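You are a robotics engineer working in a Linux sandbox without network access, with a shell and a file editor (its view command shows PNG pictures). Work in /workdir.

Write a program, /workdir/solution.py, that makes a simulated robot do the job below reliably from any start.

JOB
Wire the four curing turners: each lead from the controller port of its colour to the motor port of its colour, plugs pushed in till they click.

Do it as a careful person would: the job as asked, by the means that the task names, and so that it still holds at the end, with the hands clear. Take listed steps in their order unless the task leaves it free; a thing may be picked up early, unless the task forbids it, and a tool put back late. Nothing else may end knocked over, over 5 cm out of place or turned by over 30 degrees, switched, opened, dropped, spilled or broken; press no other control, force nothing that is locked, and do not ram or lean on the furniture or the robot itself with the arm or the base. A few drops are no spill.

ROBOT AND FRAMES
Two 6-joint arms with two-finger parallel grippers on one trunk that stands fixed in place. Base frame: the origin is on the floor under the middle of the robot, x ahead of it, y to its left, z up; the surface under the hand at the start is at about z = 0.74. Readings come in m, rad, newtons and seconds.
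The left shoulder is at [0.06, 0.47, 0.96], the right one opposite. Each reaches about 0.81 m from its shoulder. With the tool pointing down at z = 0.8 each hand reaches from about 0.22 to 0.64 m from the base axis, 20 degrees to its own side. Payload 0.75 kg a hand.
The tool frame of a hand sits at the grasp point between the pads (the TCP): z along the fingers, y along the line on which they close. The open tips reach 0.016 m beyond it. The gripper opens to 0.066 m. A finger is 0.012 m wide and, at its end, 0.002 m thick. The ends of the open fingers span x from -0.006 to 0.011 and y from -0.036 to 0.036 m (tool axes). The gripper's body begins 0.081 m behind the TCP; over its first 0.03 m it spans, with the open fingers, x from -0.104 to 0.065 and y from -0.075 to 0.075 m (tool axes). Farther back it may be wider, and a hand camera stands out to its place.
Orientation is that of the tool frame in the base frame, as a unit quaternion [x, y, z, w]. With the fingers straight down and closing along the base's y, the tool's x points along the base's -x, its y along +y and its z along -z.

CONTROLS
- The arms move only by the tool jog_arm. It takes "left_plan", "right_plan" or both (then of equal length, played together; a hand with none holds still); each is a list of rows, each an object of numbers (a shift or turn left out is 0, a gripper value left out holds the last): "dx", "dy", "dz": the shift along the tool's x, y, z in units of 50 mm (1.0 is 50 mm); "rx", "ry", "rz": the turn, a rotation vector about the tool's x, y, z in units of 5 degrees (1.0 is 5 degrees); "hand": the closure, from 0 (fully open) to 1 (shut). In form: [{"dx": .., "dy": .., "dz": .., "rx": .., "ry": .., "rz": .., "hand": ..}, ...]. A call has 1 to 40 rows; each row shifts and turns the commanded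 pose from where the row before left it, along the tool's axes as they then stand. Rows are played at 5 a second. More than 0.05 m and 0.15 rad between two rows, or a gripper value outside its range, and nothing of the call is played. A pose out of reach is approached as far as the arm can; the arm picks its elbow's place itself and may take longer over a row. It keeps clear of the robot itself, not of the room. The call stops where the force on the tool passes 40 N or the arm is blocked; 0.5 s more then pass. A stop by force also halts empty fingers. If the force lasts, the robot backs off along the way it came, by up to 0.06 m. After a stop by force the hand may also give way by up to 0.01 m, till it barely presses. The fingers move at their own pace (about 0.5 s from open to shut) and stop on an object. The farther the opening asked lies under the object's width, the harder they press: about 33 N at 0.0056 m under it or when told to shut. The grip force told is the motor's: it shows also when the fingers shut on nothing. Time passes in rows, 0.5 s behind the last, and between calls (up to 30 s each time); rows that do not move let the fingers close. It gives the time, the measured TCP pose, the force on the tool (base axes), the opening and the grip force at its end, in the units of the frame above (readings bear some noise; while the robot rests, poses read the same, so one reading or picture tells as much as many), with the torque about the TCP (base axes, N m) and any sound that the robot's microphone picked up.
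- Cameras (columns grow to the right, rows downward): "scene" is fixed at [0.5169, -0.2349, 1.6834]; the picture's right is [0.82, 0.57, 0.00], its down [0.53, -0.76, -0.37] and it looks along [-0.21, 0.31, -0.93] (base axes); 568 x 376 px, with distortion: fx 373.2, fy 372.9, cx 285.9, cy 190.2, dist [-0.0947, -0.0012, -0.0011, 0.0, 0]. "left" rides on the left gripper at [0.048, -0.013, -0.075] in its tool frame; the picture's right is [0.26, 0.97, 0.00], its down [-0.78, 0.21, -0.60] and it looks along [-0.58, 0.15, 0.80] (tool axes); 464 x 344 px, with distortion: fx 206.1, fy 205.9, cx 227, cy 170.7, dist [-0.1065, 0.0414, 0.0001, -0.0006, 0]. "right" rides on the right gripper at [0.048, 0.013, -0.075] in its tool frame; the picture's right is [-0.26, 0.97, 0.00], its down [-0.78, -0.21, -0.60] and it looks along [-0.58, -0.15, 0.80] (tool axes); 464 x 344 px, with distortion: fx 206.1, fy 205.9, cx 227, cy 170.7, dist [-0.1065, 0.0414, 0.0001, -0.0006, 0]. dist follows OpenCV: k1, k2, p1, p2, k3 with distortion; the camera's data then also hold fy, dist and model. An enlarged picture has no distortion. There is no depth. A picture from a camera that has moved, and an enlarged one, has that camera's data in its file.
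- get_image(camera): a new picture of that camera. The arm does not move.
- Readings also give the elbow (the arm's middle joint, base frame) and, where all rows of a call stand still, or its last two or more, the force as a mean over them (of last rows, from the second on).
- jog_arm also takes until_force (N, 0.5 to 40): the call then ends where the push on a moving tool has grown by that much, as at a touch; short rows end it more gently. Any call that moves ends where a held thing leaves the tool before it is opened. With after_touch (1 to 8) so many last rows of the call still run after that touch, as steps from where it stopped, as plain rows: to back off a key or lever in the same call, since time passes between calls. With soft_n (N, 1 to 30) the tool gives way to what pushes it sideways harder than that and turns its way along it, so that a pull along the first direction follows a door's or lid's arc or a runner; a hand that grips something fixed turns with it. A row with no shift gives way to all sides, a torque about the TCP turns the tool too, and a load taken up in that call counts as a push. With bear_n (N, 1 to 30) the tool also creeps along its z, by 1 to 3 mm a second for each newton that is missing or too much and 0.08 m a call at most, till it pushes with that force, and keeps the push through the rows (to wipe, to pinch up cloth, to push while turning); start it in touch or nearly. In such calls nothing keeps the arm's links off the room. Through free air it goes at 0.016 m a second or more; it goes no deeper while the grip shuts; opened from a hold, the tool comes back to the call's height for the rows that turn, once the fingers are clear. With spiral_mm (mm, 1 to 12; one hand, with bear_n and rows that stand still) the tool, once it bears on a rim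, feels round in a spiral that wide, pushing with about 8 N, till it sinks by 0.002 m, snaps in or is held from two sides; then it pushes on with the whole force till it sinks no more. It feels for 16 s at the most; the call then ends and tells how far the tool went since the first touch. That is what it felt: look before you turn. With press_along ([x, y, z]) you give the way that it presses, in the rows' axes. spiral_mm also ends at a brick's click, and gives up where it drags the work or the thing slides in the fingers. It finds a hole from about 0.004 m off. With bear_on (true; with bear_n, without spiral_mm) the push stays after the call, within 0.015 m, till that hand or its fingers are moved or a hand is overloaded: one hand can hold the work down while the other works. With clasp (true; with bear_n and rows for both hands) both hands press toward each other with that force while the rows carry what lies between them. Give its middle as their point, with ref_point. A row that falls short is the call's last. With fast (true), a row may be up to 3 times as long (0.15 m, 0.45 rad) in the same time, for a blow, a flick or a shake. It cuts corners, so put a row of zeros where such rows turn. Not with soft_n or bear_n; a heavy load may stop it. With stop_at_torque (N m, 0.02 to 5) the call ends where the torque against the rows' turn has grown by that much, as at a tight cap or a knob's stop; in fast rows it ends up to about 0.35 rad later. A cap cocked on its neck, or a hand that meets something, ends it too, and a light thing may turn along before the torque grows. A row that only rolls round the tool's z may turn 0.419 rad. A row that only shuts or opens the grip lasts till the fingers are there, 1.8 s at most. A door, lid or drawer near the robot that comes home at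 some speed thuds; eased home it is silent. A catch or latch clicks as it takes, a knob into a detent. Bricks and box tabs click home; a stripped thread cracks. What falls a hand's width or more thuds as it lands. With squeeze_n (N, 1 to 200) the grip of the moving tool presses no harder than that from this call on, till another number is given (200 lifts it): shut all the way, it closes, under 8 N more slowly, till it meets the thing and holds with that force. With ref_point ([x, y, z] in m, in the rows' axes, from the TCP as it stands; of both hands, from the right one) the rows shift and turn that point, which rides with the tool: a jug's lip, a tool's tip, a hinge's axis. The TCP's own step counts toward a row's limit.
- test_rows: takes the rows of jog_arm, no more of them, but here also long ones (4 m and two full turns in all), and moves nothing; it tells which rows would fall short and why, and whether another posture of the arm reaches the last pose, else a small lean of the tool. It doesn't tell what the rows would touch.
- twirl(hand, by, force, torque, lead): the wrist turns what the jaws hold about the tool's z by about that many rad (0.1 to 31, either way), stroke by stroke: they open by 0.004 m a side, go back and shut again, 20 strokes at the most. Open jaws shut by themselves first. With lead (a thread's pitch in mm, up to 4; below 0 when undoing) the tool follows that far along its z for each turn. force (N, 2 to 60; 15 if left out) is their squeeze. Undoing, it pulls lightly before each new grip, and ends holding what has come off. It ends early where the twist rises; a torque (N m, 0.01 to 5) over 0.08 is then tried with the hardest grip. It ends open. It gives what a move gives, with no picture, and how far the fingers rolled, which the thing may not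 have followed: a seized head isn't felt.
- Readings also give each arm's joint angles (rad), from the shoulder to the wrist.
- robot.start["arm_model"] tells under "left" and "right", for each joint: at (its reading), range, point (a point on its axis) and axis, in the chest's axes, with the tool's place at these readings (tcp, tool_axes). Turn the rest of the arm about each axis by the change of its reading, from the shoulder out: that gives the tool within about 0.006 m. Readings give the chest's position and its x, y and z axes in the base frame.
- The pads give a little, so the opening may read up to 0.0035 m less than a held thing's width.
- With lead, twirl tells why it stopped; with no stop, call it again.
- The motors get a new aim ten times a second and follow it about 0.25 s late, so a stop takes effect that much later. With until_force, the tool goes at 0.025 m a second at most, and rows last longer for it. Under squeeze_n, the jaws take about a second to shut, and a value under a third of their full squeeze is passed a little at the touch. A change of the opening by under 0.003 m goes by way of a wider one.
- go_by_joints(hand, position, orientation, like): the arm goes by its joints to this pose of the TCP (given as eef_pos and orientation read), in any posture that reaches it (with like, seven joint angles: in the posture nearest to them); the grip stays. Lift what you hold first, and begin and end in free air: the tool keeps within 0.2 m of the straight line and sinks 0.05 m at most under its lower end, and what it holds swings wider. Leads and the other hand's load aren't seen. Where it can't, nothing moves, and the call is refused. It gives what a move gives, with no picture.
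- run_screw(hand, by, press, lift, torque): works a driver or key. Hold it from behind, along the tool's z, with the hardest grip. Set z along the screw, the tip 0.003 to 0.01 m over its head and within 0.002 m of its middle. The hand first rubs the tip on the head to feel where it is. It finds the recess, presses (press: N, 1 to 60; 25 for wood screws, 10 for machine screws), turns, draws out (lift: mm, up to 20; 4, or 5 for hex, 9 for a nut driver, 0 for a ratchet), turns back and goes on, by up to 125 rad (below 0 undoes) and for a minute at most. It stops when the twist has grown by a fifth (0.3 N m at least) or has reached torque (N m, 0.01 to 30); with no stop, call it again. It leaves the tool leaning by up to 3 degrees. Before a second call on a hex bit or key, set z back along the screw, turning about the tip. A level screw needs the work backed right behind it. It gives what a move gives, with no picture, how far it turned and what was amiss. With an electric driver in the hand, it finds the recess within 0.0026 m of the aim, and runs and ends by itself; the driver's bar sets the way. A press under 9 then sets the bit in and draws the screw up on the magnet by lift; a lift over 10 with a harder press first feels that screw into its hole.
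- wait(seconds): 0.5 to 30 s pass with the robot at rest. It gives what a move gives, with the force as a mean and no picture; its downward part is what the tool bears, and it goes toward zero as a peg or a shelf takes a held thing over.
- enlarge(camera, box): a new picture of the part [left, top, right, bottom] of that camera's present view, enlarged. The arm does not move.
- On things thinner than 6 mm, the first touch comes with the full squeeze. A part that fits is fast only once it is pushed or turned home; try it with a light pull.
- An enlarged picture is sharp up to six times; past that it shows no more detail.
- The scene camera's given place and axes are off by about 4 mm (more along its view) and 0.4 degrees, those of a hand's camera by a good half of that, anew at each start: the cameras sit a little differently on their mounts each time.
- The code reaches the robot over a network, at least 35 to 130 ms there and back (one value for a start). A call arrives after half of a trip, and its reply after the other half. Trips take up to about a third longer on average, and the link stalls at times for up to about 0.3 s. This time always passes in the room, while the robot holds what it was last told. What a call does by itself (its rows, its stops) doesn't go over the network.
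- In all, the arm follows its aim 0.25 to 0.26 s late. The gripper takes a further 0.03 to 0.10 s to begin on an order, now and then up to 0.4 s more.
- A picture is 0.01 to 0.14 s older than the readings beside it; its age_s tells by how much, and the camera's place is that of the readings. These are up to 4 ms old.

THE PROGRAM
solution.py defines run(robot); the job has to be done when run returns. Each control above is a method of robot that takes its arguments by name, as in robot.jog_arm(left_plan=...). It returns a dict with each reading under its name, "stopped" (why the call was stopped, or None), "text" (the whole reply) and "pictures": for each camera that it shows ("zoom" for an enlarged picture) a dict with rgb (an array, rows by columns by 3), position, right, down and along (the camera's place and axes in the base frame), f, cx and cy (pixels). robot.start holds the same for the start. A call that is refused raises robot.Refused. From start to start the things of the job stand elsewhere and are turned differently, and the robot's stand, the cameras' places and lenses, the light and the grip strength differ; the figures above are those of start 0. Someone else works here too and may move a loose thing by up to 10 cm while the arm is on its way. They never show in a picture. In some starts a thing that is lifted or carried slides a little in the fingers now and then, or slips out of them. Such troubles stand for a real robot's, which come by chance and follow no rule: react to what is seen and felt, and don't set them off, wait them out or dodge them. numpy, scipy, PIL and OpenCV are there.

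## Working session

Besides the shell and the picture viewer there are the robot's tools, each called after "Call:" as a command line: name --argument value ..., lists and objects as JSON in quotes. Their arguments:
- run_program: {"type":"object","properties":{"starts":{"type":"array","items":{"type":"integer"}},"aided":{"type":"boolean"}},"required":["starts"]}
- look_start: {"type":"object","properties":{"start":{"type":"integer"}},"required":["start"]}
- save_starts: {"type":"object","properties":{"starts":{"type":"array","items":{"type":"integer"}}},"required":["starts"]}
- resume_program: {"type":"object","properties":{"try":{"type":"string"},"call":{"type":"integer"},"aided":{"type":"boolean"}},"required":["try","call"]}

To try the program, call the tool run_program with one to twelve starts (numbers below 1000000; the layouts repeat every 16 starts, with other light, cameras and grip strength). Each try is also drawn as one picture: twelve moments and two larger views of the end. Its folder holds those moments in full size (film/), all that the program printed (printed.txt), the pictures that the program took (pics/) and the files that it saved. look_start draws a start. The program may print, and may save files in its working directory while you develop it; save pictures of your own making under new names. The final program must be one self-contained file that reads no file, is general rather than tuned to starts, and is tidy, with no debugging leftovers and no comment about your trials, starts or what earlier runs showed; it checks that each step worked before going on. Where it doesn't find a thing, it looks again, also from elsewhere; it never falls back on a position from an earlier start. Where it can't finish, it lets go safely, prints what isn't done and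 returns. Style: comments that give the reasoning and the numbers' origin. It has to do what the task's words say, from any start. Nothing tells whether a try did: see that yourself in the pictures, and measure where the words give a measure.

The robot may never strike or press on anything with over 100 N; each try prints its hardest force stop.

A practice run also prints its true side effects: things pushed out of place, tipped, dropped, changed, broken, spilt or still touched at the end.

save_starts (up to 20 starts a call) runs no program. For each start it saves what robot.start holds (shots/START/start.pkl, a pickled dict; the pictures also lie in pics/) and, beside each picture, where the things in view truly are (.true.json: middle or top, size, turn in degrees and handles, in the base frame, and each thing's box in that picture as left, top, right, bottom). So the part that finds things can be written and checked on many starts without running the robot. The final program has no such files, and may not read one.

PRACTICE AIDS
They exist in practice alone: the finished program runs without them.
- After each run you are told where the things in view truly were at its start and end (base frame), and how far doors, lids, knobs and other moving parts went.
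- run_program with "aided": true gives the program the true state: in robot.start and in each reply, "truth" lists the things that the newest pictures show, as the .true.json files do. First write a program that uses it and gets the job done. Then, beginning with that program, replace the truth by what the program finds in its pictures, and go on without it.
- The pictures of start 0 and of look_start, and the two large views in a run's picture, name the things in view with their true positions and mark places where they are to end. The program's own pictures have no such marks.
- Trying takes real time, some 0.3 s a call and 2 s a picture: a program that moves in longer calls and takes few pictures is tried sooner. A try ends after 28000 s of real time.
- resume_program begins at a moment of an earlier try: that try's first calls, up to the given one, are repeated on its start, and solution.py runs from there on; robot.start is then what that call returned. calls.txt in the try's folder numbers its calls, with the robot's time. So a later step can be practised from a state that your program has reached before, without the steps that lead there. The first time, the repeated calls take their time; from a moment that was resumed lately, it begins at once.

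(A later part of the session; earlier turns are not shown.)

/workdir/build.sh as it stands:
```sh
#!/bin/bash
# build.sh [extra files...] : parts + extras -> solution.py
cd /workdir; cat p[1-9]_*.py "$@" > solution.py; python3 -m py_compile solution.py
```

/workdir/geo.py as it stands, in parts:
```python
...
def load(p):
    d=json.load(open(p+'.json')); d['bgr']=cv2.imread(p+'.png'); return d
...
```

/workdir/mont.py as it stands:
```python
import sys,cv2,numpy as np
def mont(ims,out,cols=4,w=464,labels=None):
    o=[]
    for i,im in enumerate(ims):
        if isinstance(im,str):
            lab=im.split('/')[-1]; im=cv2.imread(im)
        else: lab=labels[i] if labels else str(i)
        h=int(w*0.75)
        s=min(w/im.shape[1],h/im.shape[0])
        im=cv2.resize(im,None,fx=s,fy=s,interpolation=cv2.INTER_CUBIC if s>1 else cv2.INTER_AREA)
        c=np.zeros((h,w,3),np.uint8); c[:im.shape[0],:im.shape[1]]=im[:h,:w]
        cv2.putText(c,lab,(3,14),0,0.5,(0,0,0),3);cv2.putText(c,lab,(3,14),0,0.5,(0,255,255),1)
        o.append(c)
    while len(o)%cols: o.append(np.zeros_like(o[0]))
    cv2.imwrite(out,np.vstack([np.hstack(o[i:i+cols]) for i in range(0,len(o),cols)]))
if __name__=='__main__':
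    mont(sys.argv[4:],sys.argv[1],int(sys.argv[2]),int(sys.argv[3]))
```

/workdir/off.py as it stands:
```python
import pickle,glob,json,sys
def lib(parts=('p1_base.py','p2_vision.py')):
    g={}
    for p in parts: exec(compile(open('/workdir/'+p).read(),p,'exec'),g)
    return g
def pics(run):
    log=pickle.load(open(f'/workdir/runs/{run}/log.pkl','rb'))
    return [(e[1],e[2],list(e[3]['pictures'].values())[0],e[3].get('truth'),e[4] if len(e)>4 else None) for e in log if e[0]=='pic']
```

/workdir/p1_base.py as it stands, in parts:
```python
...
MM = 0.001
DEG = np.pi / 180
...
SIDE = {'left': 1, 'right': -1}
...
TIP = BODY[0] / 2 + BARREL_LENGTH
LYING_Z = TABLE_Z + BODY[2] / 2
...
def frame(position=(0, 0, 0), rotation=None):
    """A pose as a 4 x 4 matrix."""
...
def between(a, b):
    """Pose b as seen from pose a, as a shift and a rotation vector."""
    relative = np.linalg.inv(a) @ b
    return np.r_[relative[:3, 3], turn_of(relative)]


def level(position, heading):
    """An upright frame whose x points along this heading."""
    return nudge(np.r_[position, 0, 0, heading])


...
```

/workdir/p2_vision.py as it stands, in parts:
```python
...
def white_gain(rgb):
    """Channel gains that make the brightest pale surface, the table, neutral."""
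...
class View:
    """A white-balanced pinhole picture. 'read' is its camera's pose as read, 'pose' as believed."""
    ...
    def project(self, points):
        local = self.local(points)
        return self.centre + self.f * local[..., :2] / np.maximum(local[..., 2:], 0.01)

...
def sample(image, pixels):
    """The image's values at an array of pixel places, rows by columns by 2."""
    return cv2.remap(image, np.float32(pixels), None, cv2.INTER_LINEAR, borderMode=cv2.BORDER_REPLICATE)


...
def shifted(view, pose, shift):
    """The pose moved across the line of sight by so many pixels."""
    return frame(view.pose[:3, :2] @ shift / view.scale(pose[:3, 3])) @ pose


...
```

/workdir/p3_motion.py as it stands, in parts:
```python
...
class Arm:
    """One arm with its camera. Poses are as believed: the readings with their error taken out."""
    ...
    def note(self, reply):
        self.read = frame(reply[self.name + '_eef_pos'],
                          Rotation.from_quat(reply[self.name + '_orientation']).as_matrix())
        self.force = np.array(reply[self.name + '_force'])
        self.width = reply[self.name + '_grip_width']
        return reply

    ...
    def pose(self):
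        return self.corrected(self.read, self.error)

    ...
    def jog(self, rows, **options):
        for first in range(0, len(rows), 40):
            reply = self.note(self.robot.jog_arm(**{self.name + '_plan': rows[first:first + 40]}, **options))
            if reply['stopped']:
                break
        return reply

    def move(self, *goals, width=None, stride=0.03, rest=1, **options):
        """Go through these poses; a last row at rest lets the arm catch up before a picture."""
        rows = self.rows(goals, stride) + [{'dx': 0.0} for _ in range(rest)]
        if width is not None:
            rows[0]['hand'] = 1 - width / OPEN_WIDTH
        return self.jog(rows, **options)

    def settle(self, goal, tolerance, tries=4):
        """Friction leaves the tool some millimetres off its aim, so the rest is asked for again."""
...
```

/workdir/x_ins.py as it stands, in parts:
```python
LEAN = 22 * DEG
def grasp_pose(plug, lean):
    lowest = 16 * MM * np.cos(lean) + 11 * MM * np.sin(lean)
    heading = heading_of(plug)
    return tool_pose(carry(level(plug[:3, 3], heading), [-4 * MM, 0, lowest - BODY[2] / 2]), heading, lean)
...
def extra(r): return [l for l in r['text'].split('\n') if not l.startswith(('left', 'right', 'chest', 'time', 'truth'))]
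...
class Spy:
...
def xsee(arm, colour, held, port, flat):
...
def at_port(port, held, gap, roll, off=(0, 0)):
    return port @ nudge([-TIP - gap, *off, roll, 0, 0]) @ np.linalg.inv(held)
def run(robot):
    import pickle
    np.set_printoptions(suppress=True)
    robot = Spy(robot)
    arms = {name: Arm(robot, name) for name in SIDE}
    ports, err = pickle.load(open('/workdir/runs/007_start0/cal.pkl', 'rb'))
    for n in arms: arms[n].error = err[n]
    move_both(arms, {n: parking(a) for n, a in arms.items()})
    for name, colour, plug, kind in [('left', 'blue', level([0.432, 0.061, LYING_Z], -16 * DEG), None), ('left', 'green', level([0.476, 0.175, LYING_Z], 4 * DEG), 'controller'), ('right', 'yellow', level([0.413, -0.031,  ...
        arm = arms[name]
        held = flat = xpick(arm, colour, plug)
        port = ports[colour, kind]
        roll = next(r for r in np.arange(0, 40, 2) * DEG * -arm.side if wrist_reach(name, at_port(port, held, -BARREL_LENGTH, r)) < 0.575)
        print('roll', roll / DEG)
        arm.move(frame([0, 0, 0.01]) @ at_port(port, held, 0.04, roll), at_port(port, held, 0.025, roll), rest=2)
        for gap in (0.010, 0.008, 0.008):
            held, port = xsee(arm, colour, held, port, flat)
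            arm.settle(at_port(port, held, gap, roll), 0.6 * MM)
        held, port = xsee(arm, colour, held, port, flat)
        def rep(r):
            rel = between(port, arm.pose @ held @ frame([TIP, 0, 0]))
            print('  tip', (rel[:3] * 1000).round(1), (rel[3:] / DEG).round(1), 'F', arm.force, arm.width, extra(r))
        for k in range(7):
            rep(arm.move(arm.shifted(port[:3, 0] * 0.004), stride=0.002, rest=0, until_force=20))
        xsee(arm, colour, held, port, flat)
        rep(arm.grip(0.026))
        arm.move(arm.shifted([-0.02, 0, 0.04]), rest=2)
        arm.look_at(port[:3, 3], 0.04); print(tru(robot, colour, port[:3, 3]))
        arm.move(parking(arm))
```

View /workdir/start0/pics/000_scene.png

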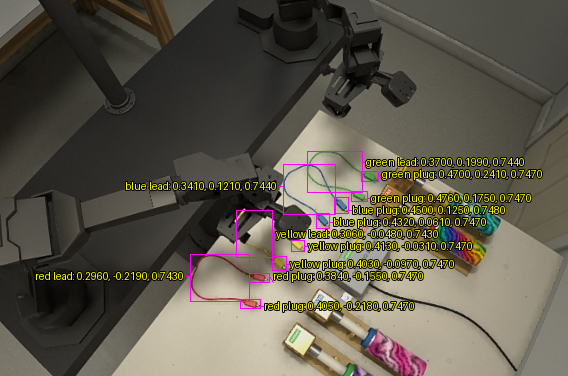

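```bash
cd /workdir && cat > /tmp/top.py <<'E'
import sys; sys.path.insert(0,'/workdir')
import pickle,json,cv2,numpy as np
from off import lib
g=lib(); globals().update(g)
ims=[]
for s in range(16):
    st=pickle.load(open(f'/workdir/shots/{s}/start.pkl','rb'))
    p=st['pictures']['scene']; v=View(p,white_gain(p['rgb']))
    res=0.0018
    ys=np.arange(0.48,-0.48,-res); xs=np.arange(0.66,0.14,-res)
    P=np.stack([*np.meshgrid(xs,ys,indexing='ij'),np.full((len(xs),len(ys)),0.745)],-1)
    im=np.clip(sample(v.rgb,v.project(P)),0,255).astype(np.uint8)[...,::-1].copy()
    tr=json.load(open(f'/workdir/shots/{s}/pics/000_scene.true.json'))['things']
    col={'red':(0,0,255),'green':(0,200,0),'blue':(255,80,0),'yellow':(0,220,255)}
    px=lambda q:(int((0.48-q[1])/res),int((0.66-q[0])/res))
    for t in tr:
        c=col[t['name'].split()[0]]
        if 'plug' in t['name']:
            h=np.radians(t['yaw']+90); q=np.array(t['centre'][:2]); d=np.array([np.cos(h),np.sin(h)])
            cv2.line(im,px(q-0.025*d),px(q+0.025*d),c,2)
    cv2.putText(im,str(s),(5,20),0,0.7,(255,255,255),2)
    ims.append(im)
for k in range(2):
    cv2.imwrite(f'/workdir/v/top{k}.png',np.vstack([np.hstack(ims[8*k+i:8*k+i+2]) for i in range(0,8,2)]))
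E
python3 /tmp/top.py
```

```text
(no output)
```

View /workdir/v/top0.png

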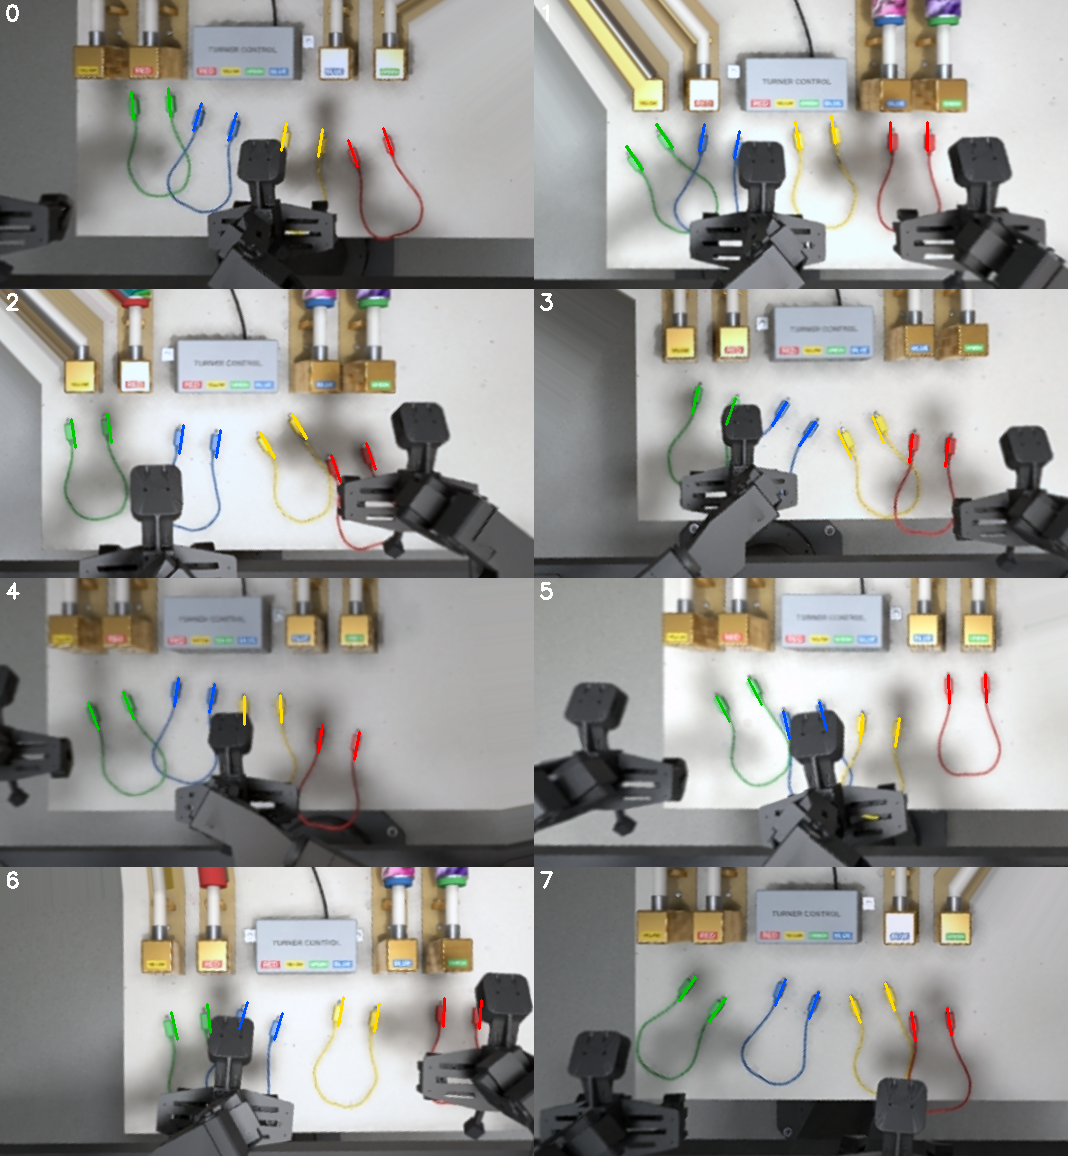

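View /workdir/v/top1.png

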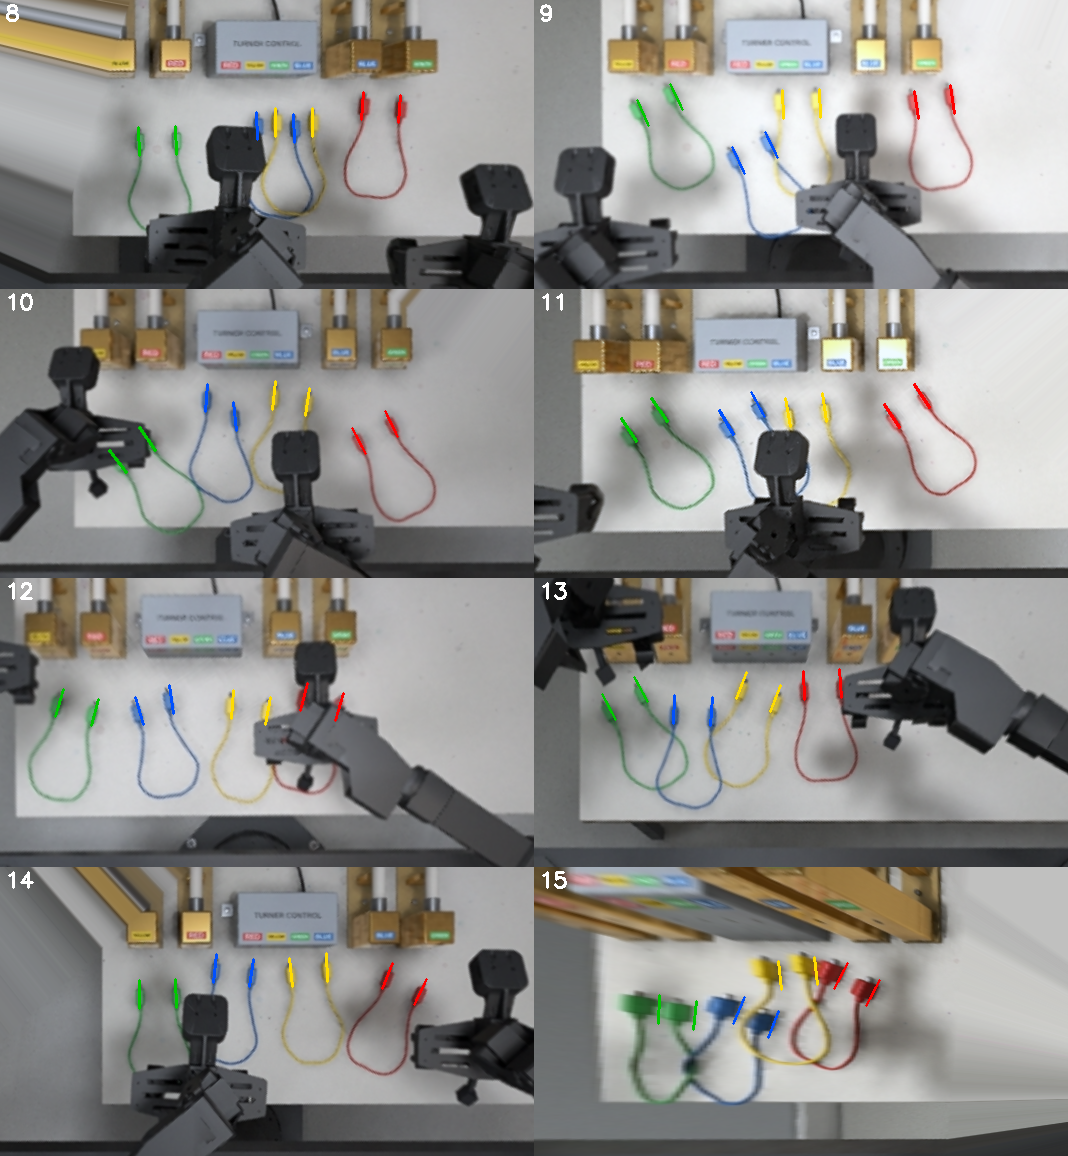

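```bash
cd /workdir && cut -c1-170 runs/008_start0/calls.txt | head -50; cat runs/008_start0/printed.txt | cut -c1-260 | head -30; python3 - <<'E'
import pickle
st=pickle.load(open('shots/0/start.pkl','rb'))
print(st.keys()); print(st['arm_model'])
E
```

```text
1 2.5 s jog_arm
2 5.5 s jog_arm
3 5.6 s enlarge
4 6.5 s jog_arm
5 7.3 s jog_arm
6 8.1 s jog_arm
7 8.9 s jog_arm
8 10.9 s jog_arm
9 11.7 s jog_arm
10 12.7 s jog_arm
11 13.7 s jog_arm
12 16.1 s jog_arm
13 16.2 s enlarge
14 17.2 s jog_arm
15 18.0 s jog_arm
16 18.8 s jog_arm
17 19.6 s jog_arm
18 19.7 s enlarge
19 19.9 s enlarge
20 20.9 s jog_arm
21 21.6 s jog_arm
22 22.4 s jog_arm
23 23.4 s jog_arm
24 23.4 s enlarge
25 24.6 s jog_arm
26 25.8 s jog_arm
27 27.0 s jog_arm
28 28.2 s jog_arm
29 29.4 s jog_arm
30 30.4 s jog_arm
31 31.6 s jog_arm
32 31.7 s enlarge
33 32.9 s jog_arm
34 34.3 s jog_arm
35 34.4 s enlarge
36 38.0 s jog_arm
37 41.6 s jog_arm
38 41.7 s enlarge
39 42.6 s jog_arm
40 43.4 s jog_arm
41 44.2 s jog_arm
42 45.0 s jog_arm
43 46.2 s jog_arm
44 47.0 s jog_arm
45 48.0 s jog_arm
46 49.0 s jog_arm
47 51.0 s jog_arm
48 51.1 s enlarge
49 52.2 s jog_arm
50 53.0 s jog_arm
hover [476.3 172.  750.6] [-0.4 -2.2  4.4] 0.87 0.86 ([0.476, 0.175, 0.747], 4.0, 90)
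touch [-0.0017 -0.0011 -0.0013  0.0052 -0.0052 -0.0004] True
width 0.0138 held [0.  1.2 0. ] [-0.2 -1.8  0.2]
roll -8.0
see plug [ 0.8 -0.5  2.9] [-0.6  0.1  0.6] 0.93 port [519.    1.4 784.9] [-0.5  0.1 -0.2] 0.68 0.47 tip [-23.9   0.4   4.9] [-7.8 -0.   0.4] ([0.469, 0.005, 0.786], 1.0, 91)
see plug [ 1.3 -0.5  2.5] [-0.7 -0.4  0.4] 0.91 port [518.6   1.5 785.3] [-0.6  0.1 -0.5] 0.66 0.54 tip [-7.9  0.7  0. ] [-7.9 -0.5  0.3] ([0.484, 0.006, 0.781], 0.0, 91)
see plug [ 1.4 -0.5  2.4] [-0.8 -0.8  0.3] 0.93 port [518.7   1.4 785.3] [-0.8 -0.  -0.8] 0.64 0.52 tip [-8.2  0.9 -0.1] [-7.7 -0.8  0.6] ([0.484, 0.006, 0.781], 1.0, 91)
see plug [ 1.4 -0.5  2.4] [-0.7 -0.6  0.3] 0.96 port [518.7   1.9 785.2] [-0.6  0.2 -0.8] 0.64 0.5 tip [-7.9  0.6 -0.6] [-8.   0.1 -0. ] ([0.484, 0.006, 0.781], 0.0, 90)
  tip [-6.4  0.4 -0.5] [-7.9  0.3  0.4] F [-12.2  13.    1. ] 0.0137 []
  tip [-2.  -0.2 -0.7] [-7.9  0.3  0.4] F [-11.8  13.4   2. ] 0.0137 []
  tip [ 2.6  0.5 -0.7] [-7.9  0.3  0.4] F [-12.1  13.1   2.6] 0.0137 []
  tip [ 4.1 -0.5 -1.3] [-7.8  0.6  0.1] F [-14.8  15.2   1.3] 0.0137 []
  tip [ 6.1 -0.5 -1.2] [-7.6  0.7  0.3] F [-17.6  18.8   5.8] 0.0137 []
  tip [ 8.7 -0.8 -1.3] [-7.4  1.   0.3] F [-22.2  21.2   7.1] 0.0137 []
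  tip [10.8 -0.7 -1.9] [-7.2  1.1  0.2] F [-20.7  20.7   7. ] 0.0137 []
see plug [ 0.6 -0.8  3.2] [-0.7  1.6  0.3] 0.82 port [523.6   2.1 784.3] [-0.7 -0.  -0.8] 0.68 0.15 tip [ 5.7 -1.4 -0.7] [-7.2  3.5  0.1] ([0.503, 0.005, 0.78], 0.0, 89)
  tip [19.2  0.4 -1.6] [-8.   0.3  0.2] F [-8.2 10.4  2.8] 0.026 ['heard: snap']
([0.504, 0.006, 0.78], -4.0, 89)
hover [410.7 -35.5 750.4] [ -0.9  -0.9 -11.1] 0.8 0.81 ([0.411, -0.037, 0.747], -11.0, 90)
touch [-0.0079 -0.0003 -0.0179  0.0011 -0.0032  0.0028] True
width 0.0 held [ 0.   0.2 -0. ] [-0.8 -0.8  0.2]
roll 20.0
see plug [-2.3 -0.5 -3.5] [-0. -0. -0.] 0.0 port [511.8  38.3 766.5] [ 0.  0. -0.] 0.0 0.0 tip [-21.    8.7  28.4] [20.9 -0.4  0. ] ([0.411, -0.038, 0.747], -11.0, 90)
see plug [-5.8 -4.1 -8. ] [-0. -0. -0.] 0.0 port [500.8  35.5 756.1] [ 0.   0.1 -0.1] 0.0 0.08 tip [-1.4 -0.2  3.7] [19.6  0.1  0.1] ([0.411, -0.038, 0.747], -11.0, 90)
see plug [ -9.4  -7.9 -12.7] [-0. -0. -0.] 0.0 port [491.9  30.8 742.6] [ 0.   0.1 -0.1] 0.0 0.0 tip [-5.8  3.7  7.6] [20.2  0.5  0.1] ([0.411, -0.038, 0.747], -11.0, 90)
see plug [-13.  -11.6 -17.3] [-0. -0. -0.] 0.0 port [483.3  26.2 729.2] [ 0.   0.1 -0.1] 0.0 0.0 tip [-3.5  2.7  8. ] [19.8 -0.1 -0.2] ([0.411, -0.038, 0.747], -11.0, 90)
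  tip [-4.9  1.7  6.9] [19.6  0.1 -0.5] F [-1.9 -1.7 -3.7] 0.0 []
  tip [-0.1  4.7 13.7] [20.1 -0.1 -0.2] F [-7.4 -7.8  0.2] 0.0 []
  tip [ 4.1  5.8 18.2] [20.5 -0.3 -0.1] F [ -9.6 -10.7   2.2] 0.0 []
  tip [ 8.9  6.1 18.5] [20.5 -0.3 -0.1] F [-10.2 -11.2   2.7] 0.0 []
dict_keys(['stopped', 'text', 'time', 'left_eef_pos', 'left_orientation', 'left_force', 'left_moment', 'left_grip_width', 'left_grasp_force', 'left_joint angles', 'left_elbow', 'right_eef_pos', 'right_orientation', 'right_force', 'right_moment', 'right_grip_width', 'right_grasp_force', 'right_joint angles', 'right_elbow', 'chest position', 'chest axes', 'pictures', 'arm_model'])
{'left': {'at': [0.7093, 0.14067, 0.0, 1.45595, 0.00105, 1.56573, 0.70738], 'range': [[-3.05433, 3.05433], [-1.81514, 1.22173], [0.0, 0.0], [0.03491, 3.10669], [-3.05433, 3.05433], [-1.8326, 2.19911], [-3.05433, 3.05433]], 'point': [[0.06, 0.47, -0.048], [0.06, 0.47, 0.0], [0.06, 0.47, 0.0], [0.1366, 0.4042, 0.2887], [0.2884, 0.274, 0.2835], [0.3642, 0.2089, 0.2809], [0.3625, 0.2102, 0.1762]], 'axis': [[0.0, 0.0, -1.0], [0.6513, 0.7588, 0.0], [0.0, 0.0, 0.0], [0.6513, 0.7588, 0.0], [-0.7586, 0.6511, 0.0258], [0.6513, 0.7588, -0.001], [0.0164, -0.0128, 0.9998]], 'slides': [False, False, False, False, False, False, False], 'tcp': [0.361, 0.2115, 0.0812], 'tool_axes': [[-0.9999, 0.001, 0.0156], [0.0012, 0.9999, 0.0128], [-0.0156, 0.0128, -0.9998]]}, 'right': {'at': [0.93323, 0.4194, 0.0, 1.25192, 0.00244, 1.494, 0.92485], 'range': [[-3.05433, 3.05433], [-1.81514, 1.22173], [0.0, 0.0], [0.03491, 3.10669], [-3.05433, 3.05433], [-1.8326, 2.19911], [-3.05433, 3.05433]], 'point': [[0.06, -0.47, -0.0481], [0.06, -0.47, 0.0], [0.06, -0.47, 0.0], [0.1651, -0.3281, 0.2498], [0.2835, -0.1682, 0.2297], [0.3428, -0.0883, 0.2196], [0.3411, -0.0901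, 0.1149]], 'axis': [[0.0, 0.0, 1.0], [-0.8035, 0.5952, 0.0], [0.0, 0.0, 0.0], [-0.8035, 0.5952, 0.0], [0.5922, 0.7995, -0.1004], [-0.8034, 0.5954, 0.0024], [-0.0161, -0.0176, -0.9997]], 'slides': [False, False, False, False, False, False, False], 'tcp': [0.3396, -0.0918, 0.02], 'tool_axes': [[-0.9999, -0.0072, 0.0154], [-0.0075, 0.9998, -0.0175], [-0.0153, -0.0176, -0.9997]]}}
```

```bash
cd /workdir && ls runs/008_start0/pics runs/008_start0/film; python3 mont.py v/a.png 3 500 $(ls runs/008_start0/film/*.png | head -12)
```

```text
runs/008_start0/film:
00_0s.png
01_6s.png
02_16s.png
03_22s.png
04_27s.png
05_38s.png
06_43s.png
07_55s.png
08_60s.png
09_65s.png
10_76s.png
11_76s.png

runs/008_start0/pics:
000_left.json
000_left.png
000_right.json
000_right.png
000_scene.json
000_scene.png
004_zoom.json
004_zoom.png
016_zoom.json
016_zoom.png
021_zoom.json
021_zoom.png
022_zoom.json
022_zoom.png
028_zoom.json
028_zoom.png
037_zoom.json
037_zoom.png
041_zoom.json
041_zoom.png
045_zoom.json
045_zoom.png
057_zoom.json
057_zoom.png
063_zoom.json
063_zoom.png
068_zoom.json
068_zoom.png
074_zoom.json
074_zoom.png
083_zoom.json
083_zoom.png
087_zoom.json
087_zoom.png
```

View /workdir/v/a.png

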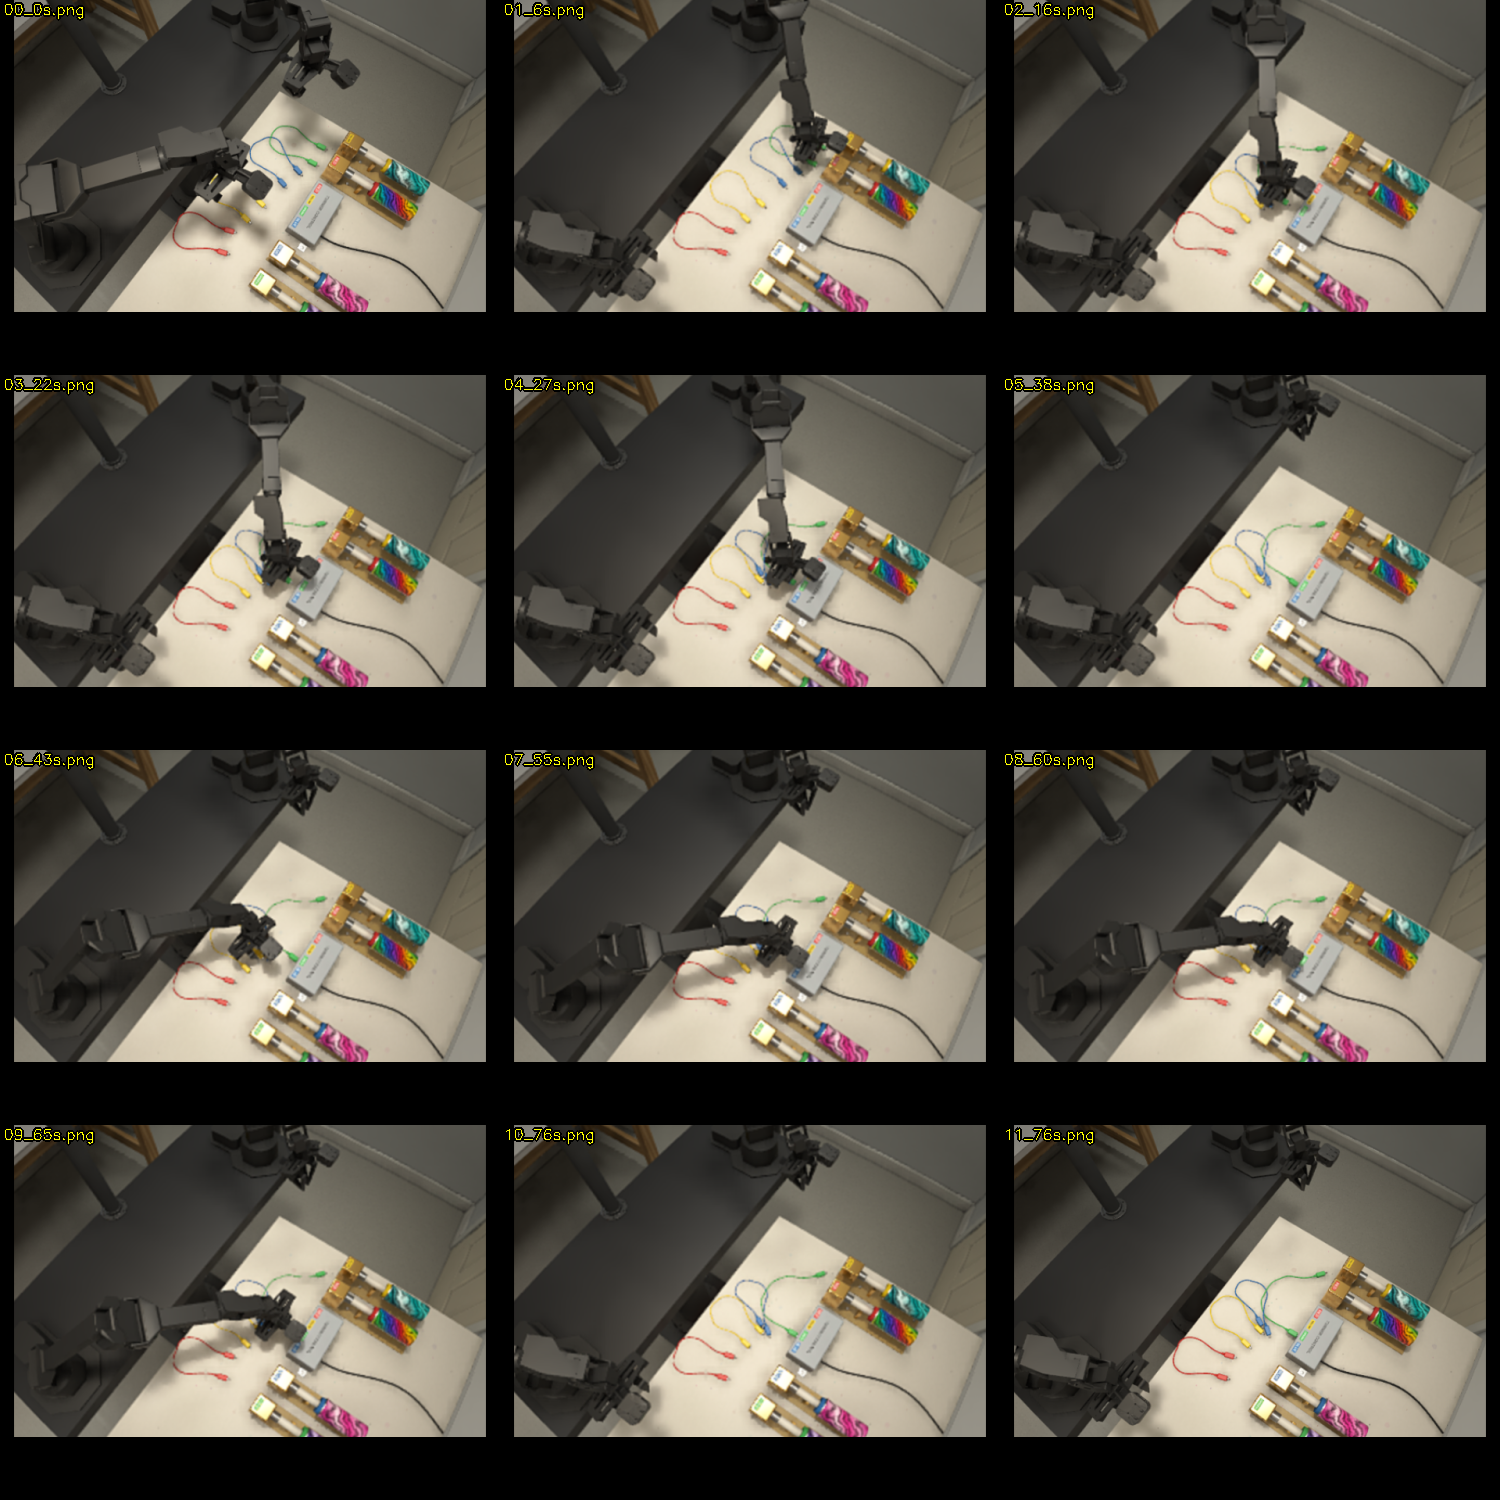

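```bash
cd /workdir && cat > x_ins2.py <<'E'
def run(robot):
    import pickle
    np.set_printoptions(suppress=True, linewidth=200)
    now = robot.start
    robot = Spy(robot); robot.start = pickle.load(open('/workdir/shots/0/start.pkl', 'rb'))
    arms = {name: Arm(robot, name) for name in SIDE}
    ports, err = pickle.load(open('/workdir/runs/007_start0/cal.pkl', 'rb'))
    for n in arms: arms[n].error = err[n]; arms[n].note(now)
    arm = arms['left']; colour = 'green'; roll = -8 * DEG
    plug = level([0.476, 0.175, LYING_Z], 0)
    flat = np.linalg.inv(grasp_pose(plug, LEAN)) @ plug
    held = flat @ frame([0.0014, -0.0005, 0.0024])
    port = level([0.5187, 0.0019, 0.7852], 0)
    def rep(r):
        rel = between(port, arm.pose @ held @ frame([TIP, 0, 0]))
        print('  tip', (rel[:3] * 1000).round(1), (rel[3:] / DEG).round(1), 'F', arm.force, arm.width, r['time'], extra(r))
    def aim(off, gap=0.005):
        nonlocal held, port
        for k in range(2):
            held, port = xsee(arm, colour, held, port, flat)
            arm.settle(at_port(port, held, gap, roll, np.array(off) * MM), 0.5 * MM)
        held, port = xsee(arm, colour, held, port, flat)
    for off in [(2, 0), (0, -2), (-3, 0)]:
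        print('offset', off)
        aim(off)
        rep(arm.move(arm.shifted(port[:3, 0] * 0.011), stride=0.002, rest=0, until_force=8))
        xsee(arm, colour, held, port, flat)
        rep(arm.move(arm.shifted(port[:3, 0] * -0.016), stride=0.005, rest=1))
    print('spiral')
    aim((2.5, 1.5), 0.003)
    axis = arm.pose[:3, :3].T @ port[:3, 0]
    rep(arm.jog([{'dx': 0.0}] * 5, bear_n=20, spiral_mm=4, press_along=list(map(float, axis))))
    xsee(arm, colour, held, port, flat)
    for k in range(3):
        rep(arm.jog([{'dx': 0.0}] * 8, bear_n=20 + 4 * k, press_along=list(map(float, axis))))
    xsee(arm, colour, held, port, flat)
    print('pull')
    for k in range(8):
        rep(arm.move(arm.shifted(port[:3, 0] * -0.004), stride=0.002, rest=1))
        if k % 2: xsee(arm, colour, held, port, flat)
E
sed -n '/^def run/q;p' x_ins.py > x_common.py; ./build.sh x_common.py x_ins2.py
```

```text
(no output)
```

Call:
resume_program --try "008_start0" --call 23 --aided true

```text
start 0: the program ran to its end; ended at 83 s after 71 calls; force stops 4, the hardest at 40 N; side effects: curing green lead b is still touched; picture: runs/009_start0/film.png
truly, at the start (base frame, m): green lead middle [0.37, 0.199, 0.744]; green plug middle [0.47, 0.241, 0.747], turned -85.0 degrees; green plug middle [0.476, 0.175, 0.747], turned -86.0 degrees; blue lead middle [0.341, 0.121, 0.744]; blue plug middle [0.45, 0.125, 0.748], turned -106.0 degrees; blue plug middle [0.432, 0.061, 0.747], turned -106.0 degrees; yellow lead middle [0.306, -0.048, 0.743]; yellow plug middle [0.413, -0.031, 0.747], turned -99.0 degrees; yellow plug middle [0.403, -0.097, 0.747], turned -99.0 degrees; red lead middle [0.296, -0.219, 0.743]; red plug middle [0.384, -0.155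, 0.747], turned -72.0 degrees; red plug middle [0.405, -0.218, 0.747], turned -72.0 degrees
truly, at the end (base frame, m): green lead middle [0.385, 0.092, 0.747]; green plug middle [0.471, 0.229, 0.747], turned -38.0 degrees; green plug middle [0.475, 0.009, 0.77], turned -90.0 degrees; blue lead middle [0.32, 0.046, 0.744]; blue plug middle [0.415, -0.018, 0.748], turned -126.0 degrees; blue plug middle [0.382, -0.014, 0.747], turned -115.0 degrees; yellow lead middle [0.305, -0.05, 0.743]; yellow plug middle [0.411, -0.039, 0.747], turned -102.0 degrees; yellow plug middle [0.403, -0.097, 0.747], turned -99.0 degrees; red lead middle [0.296, -0.219, 0.743]; red plug middle [0.384, -0.155, 0.747], turned -72.0 degrees; red plug middle [0.405, -0.218, 0.747], turned -72.0 degrees
): the force on the tool passed its limit at 40 N (the readings are from after the stop); the commanded pose is now the measured one']
  tip [13.1 -1.8 -4.4] [-3.9  5.2 -1. ] F [  8.4 -11.9   1.6] 0.0137 69.4 ['stops so far: 3, the hardest at 40 N', 'stopped in row 4 (left hand): the force on the tool passed its limit at 40 N (the readings are from after the stop); the commanded pose is now the measured one']
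  tip [13.  -2.2 -5.4] [-2.3  6.9 -0.8] F [ 10.9 -13.7   3.2] 0.0137 70.8 ['stops so far: 4, the hardest at 40 N', 'stopped in row 5 (left hand): the force on the tool passed its limit at 40 N (the readings are from after the stop); the commanded pose is now the measured one']
see plug [-2.8 -1.   2. ] [-0.5 -1.5  1.1] 0.89 port [518.3   6.5 786.2] [-0.7 -0.9 -0.9] 0.52 0.08 tip [11.2 -6.4 -3.1] [-2.4  5.4  1.2] ([0.505, 0.004, 0.78], 2.0, 91)
pull
  tip [13.  -1.8 -5.4] [-2.7  6.2 -0.8] F [ 14.  -16.6   1.6] 0.0137 72.5 ['stops so far: 4, the hardest at 40 N']
  tip [12.7 -1.2 -5.4] [-3.   5.8 -0.7] F [ 19.2 -19.1  -3.9] 0.0136 73.9 ['stops so far: 4, the hardest at 40 N']
see plug [-2.4 -1.   1.7] [-0.3 -2.4 -0. ] 0.89 port [518.1   7.7 786. ] [-0.6 -0.2 -0.6] 0.59 0.07 tip [11.5 -7.4 -2.6] [-2.9  2.8 -0.2] ([0.504, 0.005, 0.779], 0.0, 92)
  tip [10.6 -0.9 -5.3] [-3.1  5.5 -0.7] F [ 20.7 -21.1  -4.2] 0.0136 75.6 ['stops so far: 4, the hardest at 40 N']
  tip [ 1.  -0.8 -7.5] [-2.4  6.5 -0.6] F [ 10.9 -12.   -1.4] 0.0136 77.0 ['heard: pop', 'stops so far: 4, the hardest at 40 N']
see plug [-1.6 -0.6  0.8] [-0.2 -2.6  0. ] 0.96 port [518.1   0.7 785.5] [-0.5 -0.6 -0.5] 0.68 0.74 tip [-0.2  1.1 -6.4] [-2.1  3.8 -0.1] ([0.492, 0.006, 0.776], 0.0, 91)
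  tip [ -6.4   2.  -16.2] [-1.9  7.2 -0.5] F [ 15.1 -18.3  -4.5] 0.0136 78.4 ['stops so far: 4, the hardest at 40 N']
  tip [-10.    2.  -15.9] [-1.8  7.2 -0.4] F [ 15.6 -18.2  -4.4] 0.0136 79.8 ['stops so far: 4, the hardest at 40 N']
see plug [-1.7 -0.6  1. ] [-0.  -2.   0.4] 0.98 port [518.4   0.6 785.7] [-0.6 -0.3 -0.5] 0.68 0.63 tip [-11.    3.4 -13.5] [-1.4  4.6  0.5] ([0.482, 0.008, 0.769], 0.0, 90)
  tip [-13.    2.1 -15.7] [-1.9  7.  -0.5] F [ 15.1 -17.2  -4.1] 0.0136 81.5 ['stops so far: 4, the hardest at 40 N']
  tip [-17.1   2.5 -15.4] [-1.8  7.2 -0.5] F [ 14.2 -17.8  -5.2] 0.0136 82.7 ['stops so far: 4, the hardest at 40 N']
see plug [-1.8 -0.6  0.9] [ 0.1 -2.5  0.3] 1.0 port [518.7   0.7 785.6] [-0.7 -0.5 -0.6] 0.66 0.48 tip [-18.3   4.  -12.9] [-1.2  4.3  0.4] ([0.475, 0.009, 0.77], 0.0, 90)
```

```bash
cd /workdir && cut -c1-330 runs/009_start0/printed.txt | head -42; python3 mont.py v/a.png 4 400 $(ls runs/009_start0/pics/*zoom.png | tail -16)
```

```text
offset (2, 0)
see plug [-0.8 -0.6  0.1] [-0.2  1.  -1. ] 0.93 port [518.9   1.3 785.4] [-0.5 -0.1 -0.1] 0.68 0.56 tip [-7.4 -1.3  0.1] [-7.8  1.6 -2. ] ([0.485, 0.004, 0.782], -2.0, 90)
see plug [-0.6 -0.6 -0.1] [-0.3  0.7 -0.9] 0.93 port [519.    1.6 785.2] [-0.5  0.  -0.2] 0.64 0.48 tip [-7.  -0.  -1.4] [-8.  -0.1 -0.1] ([0.485, 0.005, 0.78], 0.0, 91)
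see plug [-0.3 -0.6 -0.3] [-0.2  0.2 -1. ] 0.89 port [518.7   1.4 785.2] [-0.6 -0.1 -0.5] 0.59 0.59 tip [-3.3  2.9 -0.7] [-7.8 -0.6  0.2] ([0.489, 0.008, 0.781], 0.0, 91)
  tip [0.1 3.7 3. ] [-7.8 -0.7  0.2] F [ 0.2 -0.3 -0.2] 0.0136 32.0 ["stopped in row 5 (left hand): the force on the tool changed by as much as was asked; the commanded pose now lies on the row's line, as far along as the tool got"]
see plug [-0.8 -0.5 -0. ] [-0.2  0.6 -0.6] 0.8 port [518.6   1.3 785.5] [-0.9 -0.8 -0.6] 0.57 0.18 tip [-0.1  4.   2.9] [-7.6  0.4  0.7] ([0.492, 0.008, 0.784], 0.0, 91)
  tip [-15.    7.9  -9.7] [-6.9 -0.3  0.3] F [ 12.2 -12.9  -5.4] 0.0136 33.8 []
offset (0, -2)
see plug [-0.8 -0.7  0.1] [-0.2  1.5 -0.7] 1.0 port [518.9   1.6 785.3] [-0.6  0.1 -0.6] 0.5 0.37 tip [-15.5   7.5  -9.7] [-6.9  0.9  0.6] ([0.477, 0.012, 0.772], 0.0, 91)
see plug [-0.7 -0.6 -0. ] [-0.2  0.9 -0.8] 0.93 port [518.9   1.7 785.2] [-0.7 -0.3 -0.7] 0.59 0.52 tip [-4.9  2.7 -4. ] [-7.4 -0.1 -0.1] ([0.488, 0.008, 0.777], 0.0, 92)
see plug [-0.7 -0.6  0.1] [-0.3  1.2 -0.7] 0.98 port [519.3   1.7 785.1] [-0.6 -0.4 -0.6] 0.59 0.64 tip [-7.2  2.5 -8.6] [-7.8  0.9  0. ] ([0.486, 0.008, 0.773], 0.0, 91)
  tip [-7.   1.1 -6.6] [-7.8  1.  -0.4] F [ 5.4 -8.4 -1.2] 0.0136 42.4 ["stopped in row 4 (left hand): the force on the tool changed by as much as was asked; the commanded pose now lies on the row's line, as far along as the tool got"]
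see plug [-0.4 -0.6 -0.2] [-0.2  0.7 -0.7] 0.96 port [519.3   1.7 785.5] [-0.7 -1.  -0.5] 0.64 0.73 tip [-6.8  0.9 -6.9] [-7.7  1.  -0.5] ([0.486, 0.006, 0.775], -1.0, 91)
  tip [-22.2   7.5 -17.4] [-6.6  1.5  0.2] F [ 11.7 -12.5  -4.8] 0.0136 44.2 []
offset (-3, 0)
see plug [-0.8 -0.6  0.1] [-0.2  1.5 -0.6] 1.0 port [519.5   2.1 785.1] [-0.6 -0.4 -0.6] 0.5 0.18 tip [-22.7   7.1 -17.3] [-6.6  1.8  0.1] ([0.47, 0.012, 0.764], 0.0, 90)
see plug [-0.6 -0.4 -0.1] [-0.3  0.3 -0.4] 0.96 port [519.3   1.8 785.1] [-0.5 -0.2 -0.6] 0.7 0.52 tip [-3.7 -2.4 -1.1] [-8.4 -1.5  0.2] ([0.489, 0.002, 0.78], 0.0, 92)
see plug [-0.7 -0.5 -0. ] [-0.3  0.5 -0.6] 0.91 port [518.5   1.4 785.4] [-0.7 -0.6 -0.8] 0.73 0.31 tip [-3.1 -2.9  1. ] [-8.   0.4  0.1] ([0.489, 0.002, 0.782], 0.0, 91)
  tip [-4.4 -2.2 -4.7] [-7.9  0.8  0.2] F [ 3.8 -5.2 -0.5] 0.0136 53.1 ["stopped in row 3 (left hand): the force on the tool changed by as much as was asked; the commanded pose now lies on the row's line, as far along as the tool got"]
see plug [-0.4 -0.6 -0.2] [-0.4  0.6 -0.6] 0.93 port [519.1   1.6 785.3] [-0.6 -0.5 -0.8] 0.7 0.42 tip [-4.7 -2.5 -4.8] [-8.1  0.8  0. ] ([0.487, 0.003, 0.777], 0.0, 91)
  tip [-19.5   2.9 -12.9] [-6.9  1.2  0.6] F [ 12.2 -13.7  -4.1] 0.0136 54.9 []
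spiral
see plug [-0.6 -0.6 -0. ] [-0.2  1.2 -0.5] 1.0 port [519.4   1.8 785.1] [-0.6 -0.6 -0.7] 0.59 0.64 tip [-20.6   2.3 -13. ] [-7.   1.9  0.4] ([0.472, 0.007, 0.769], 0.0, 90)
see plug [-0.8 -0.4 -0. ] [-0.2  0.3 -0.3] 0.76 port [518.7   1.7 785.3] [-0.7 -0.6 -0.7] 0.64 0.08 tip [-0.9  1.1  6.7] [-8.5 -1.3  0.2] ([0.491, 0.006, 0.787], 0.0, 92)
see plug [-0.5 -0.5 -0.1] [-0.4  0.5 -0.6] 0.93 port [518.6   1.8 785.4] [-0.6 -0.4 -0.6] 0.59 0.58 tip [-3.1  3.4 -1.1] [-7.9  0.2 -0.5] ([0.489, 0.009, 0.78], 0.0, 91)
  tip [13.1 -1.4 -3.2] [-6.5  2.5 -1.2] F [  9.7 -11.5   3.7] 0.0137 66.4 ['the left tool went since the first touch: [0.006, -0.0006, -0.0001]', 'heard: snap', 'stops so far: 1, the hardest at 40 N', 'stopped in row 5 (left hand): the force on the tool passed its limit at 40 N (the readings are from after the stop); the command
see plug [-1.6 -0.9  0.9] [-0.5  0.7  0.5] 0.87 port [518.7   0.8 785.8] [-0.7 -0.5 -0.7] 0.61 0.12 tip [11.8 -0.4 -2.5] [-6.5  2.9 -0.1] ([0.505, 0.005, 0.78], 0.0, 91)
  tip [13.2 -1.7 -4. ] [-5.4  3.7 -1.2] F [ 10.7 -12.2   2.4] 0.0137 68.1 ['stops so far: 2, the hardest at 40 N', 'stopped in row 4 (left hand): the force on the tool passed its limit at 40 N (the readings are from after the stop); the commanded pose is now the measured one']
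  tip [13.1 -1.8 -4.4] [-3.9  5.2 -1. ] F [  8.4 -11.9   1.6] 0.0137 69.4 ['stops so far: 3, the hardest at 40 N', 'stopped in row 4 (left hand): the force on the tool passed its limit at 40 N (the readings are from after the stop); the commanded pose is now the measured one']
  tip [13.  -2.2 -5.4] [-2.3  6.9 -0.8] F [ 10.9 -13.7   3.2] 0.0137 70.8 ['stops so far: 4, the hardest at 40 N', 'stopped in row 5 (left hand): the force on the tool passed its limit at 40 N (the readings are from after the stop); the commanded pose is now the measured one']
see plug [-2.8 -1.   2. ] [-0.5 -1.5  1.1] 0.89 port [518.3   6.5 786.2] [-0.7 -0.9 -0.9] 0.52 0.08 tip [11.2 -6.4 -3.1] [-2.4  5.4  1.2] ([0.505, 0.004, 0.78], 2.0, 91)
pull
  tip [13.  -1.8 -5.4] [-2.7  6.2 -0.8] F [ 14.  -16.6   1.6] 0.0137 72.5 ['stops so far: 4, the hardest at 40 N']
  tip [12.7 -1.2 -5.4] [-3.   5.8 -0.7] F [ 19.2 -19.1  -3.9] 0.0136 73.9 ['stops so far: 4, the hardest at 40 N']
see plug [-2.4 -1.   1.7] [-0.3 -2.4 -0. ] 0.89 port [518.1   7.7 786. ] [-0.6 -0.2 -0.6] 0.59 0.07 tip [11.5 -7.4 -2.6] [-2.9  2.8 -0.2] ([0.504, 0.005, 0.779], 0.0, 92)
  tip [10.6 -0.9 -5.3] [-3.1  5.5 -0.7] F [ 20.7 -21.1  -4.2] 0.0136 75.6 ['stops so far: 4, the hardest at 40 N']
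  tip [ 1.  -0.8 -7.5] [-2.4  6.5 -0.6] F [ 10.9 -12.   -1.4] 0.0136 77.0 ['heard: pop', 'stops so far: 4, the hardest at 40 N']
see plug [-1.6 -0.6  0.8] [-0.2 -2.6  0. ] 0.96 port [518.1   0.7 785.5] [-0.5 -0.6 -0.5] 0.68 0.74 tip [-0.2  1.1 -6.4] [-2.1  3.8 -0.1] ([0.492, 0.006, 0.776], 0.0, 91)
  tip [ -6.4   2.  -16.2] [-1.9  7.2 -0.5] F [ 15.1 -18.3  -4.5] 0.0136 78.4 ['stops so far: 4, the hardest at 40 N']
  tip [-10.    2.  -15.9] [-1.8  7.2 -0.4] F [ 15.6 -18.2  -4.4] 0.0136 79.8 ['stops so far: 4, the hardest at 40 N']
see plug [-1.7 -0.6  1. ] [-0.  -2.   0.4] 0.98 port [518.4   0.6 785.7] [-0.6 -0.3 -0.5] 0.68 0.63 tip [-11.    3.4 -13.5] [-1.4  4.6  0.5] ([0.482, 0.008, 0.769], 0.0, 90)
  tip [-13.    2.1 -15.7] [-1.9  7.  -0.5] F [ 15.1 -17.2  -4.1] 0.0136 81.5 ['stops so far: 4, the hardest at 40 N']
```

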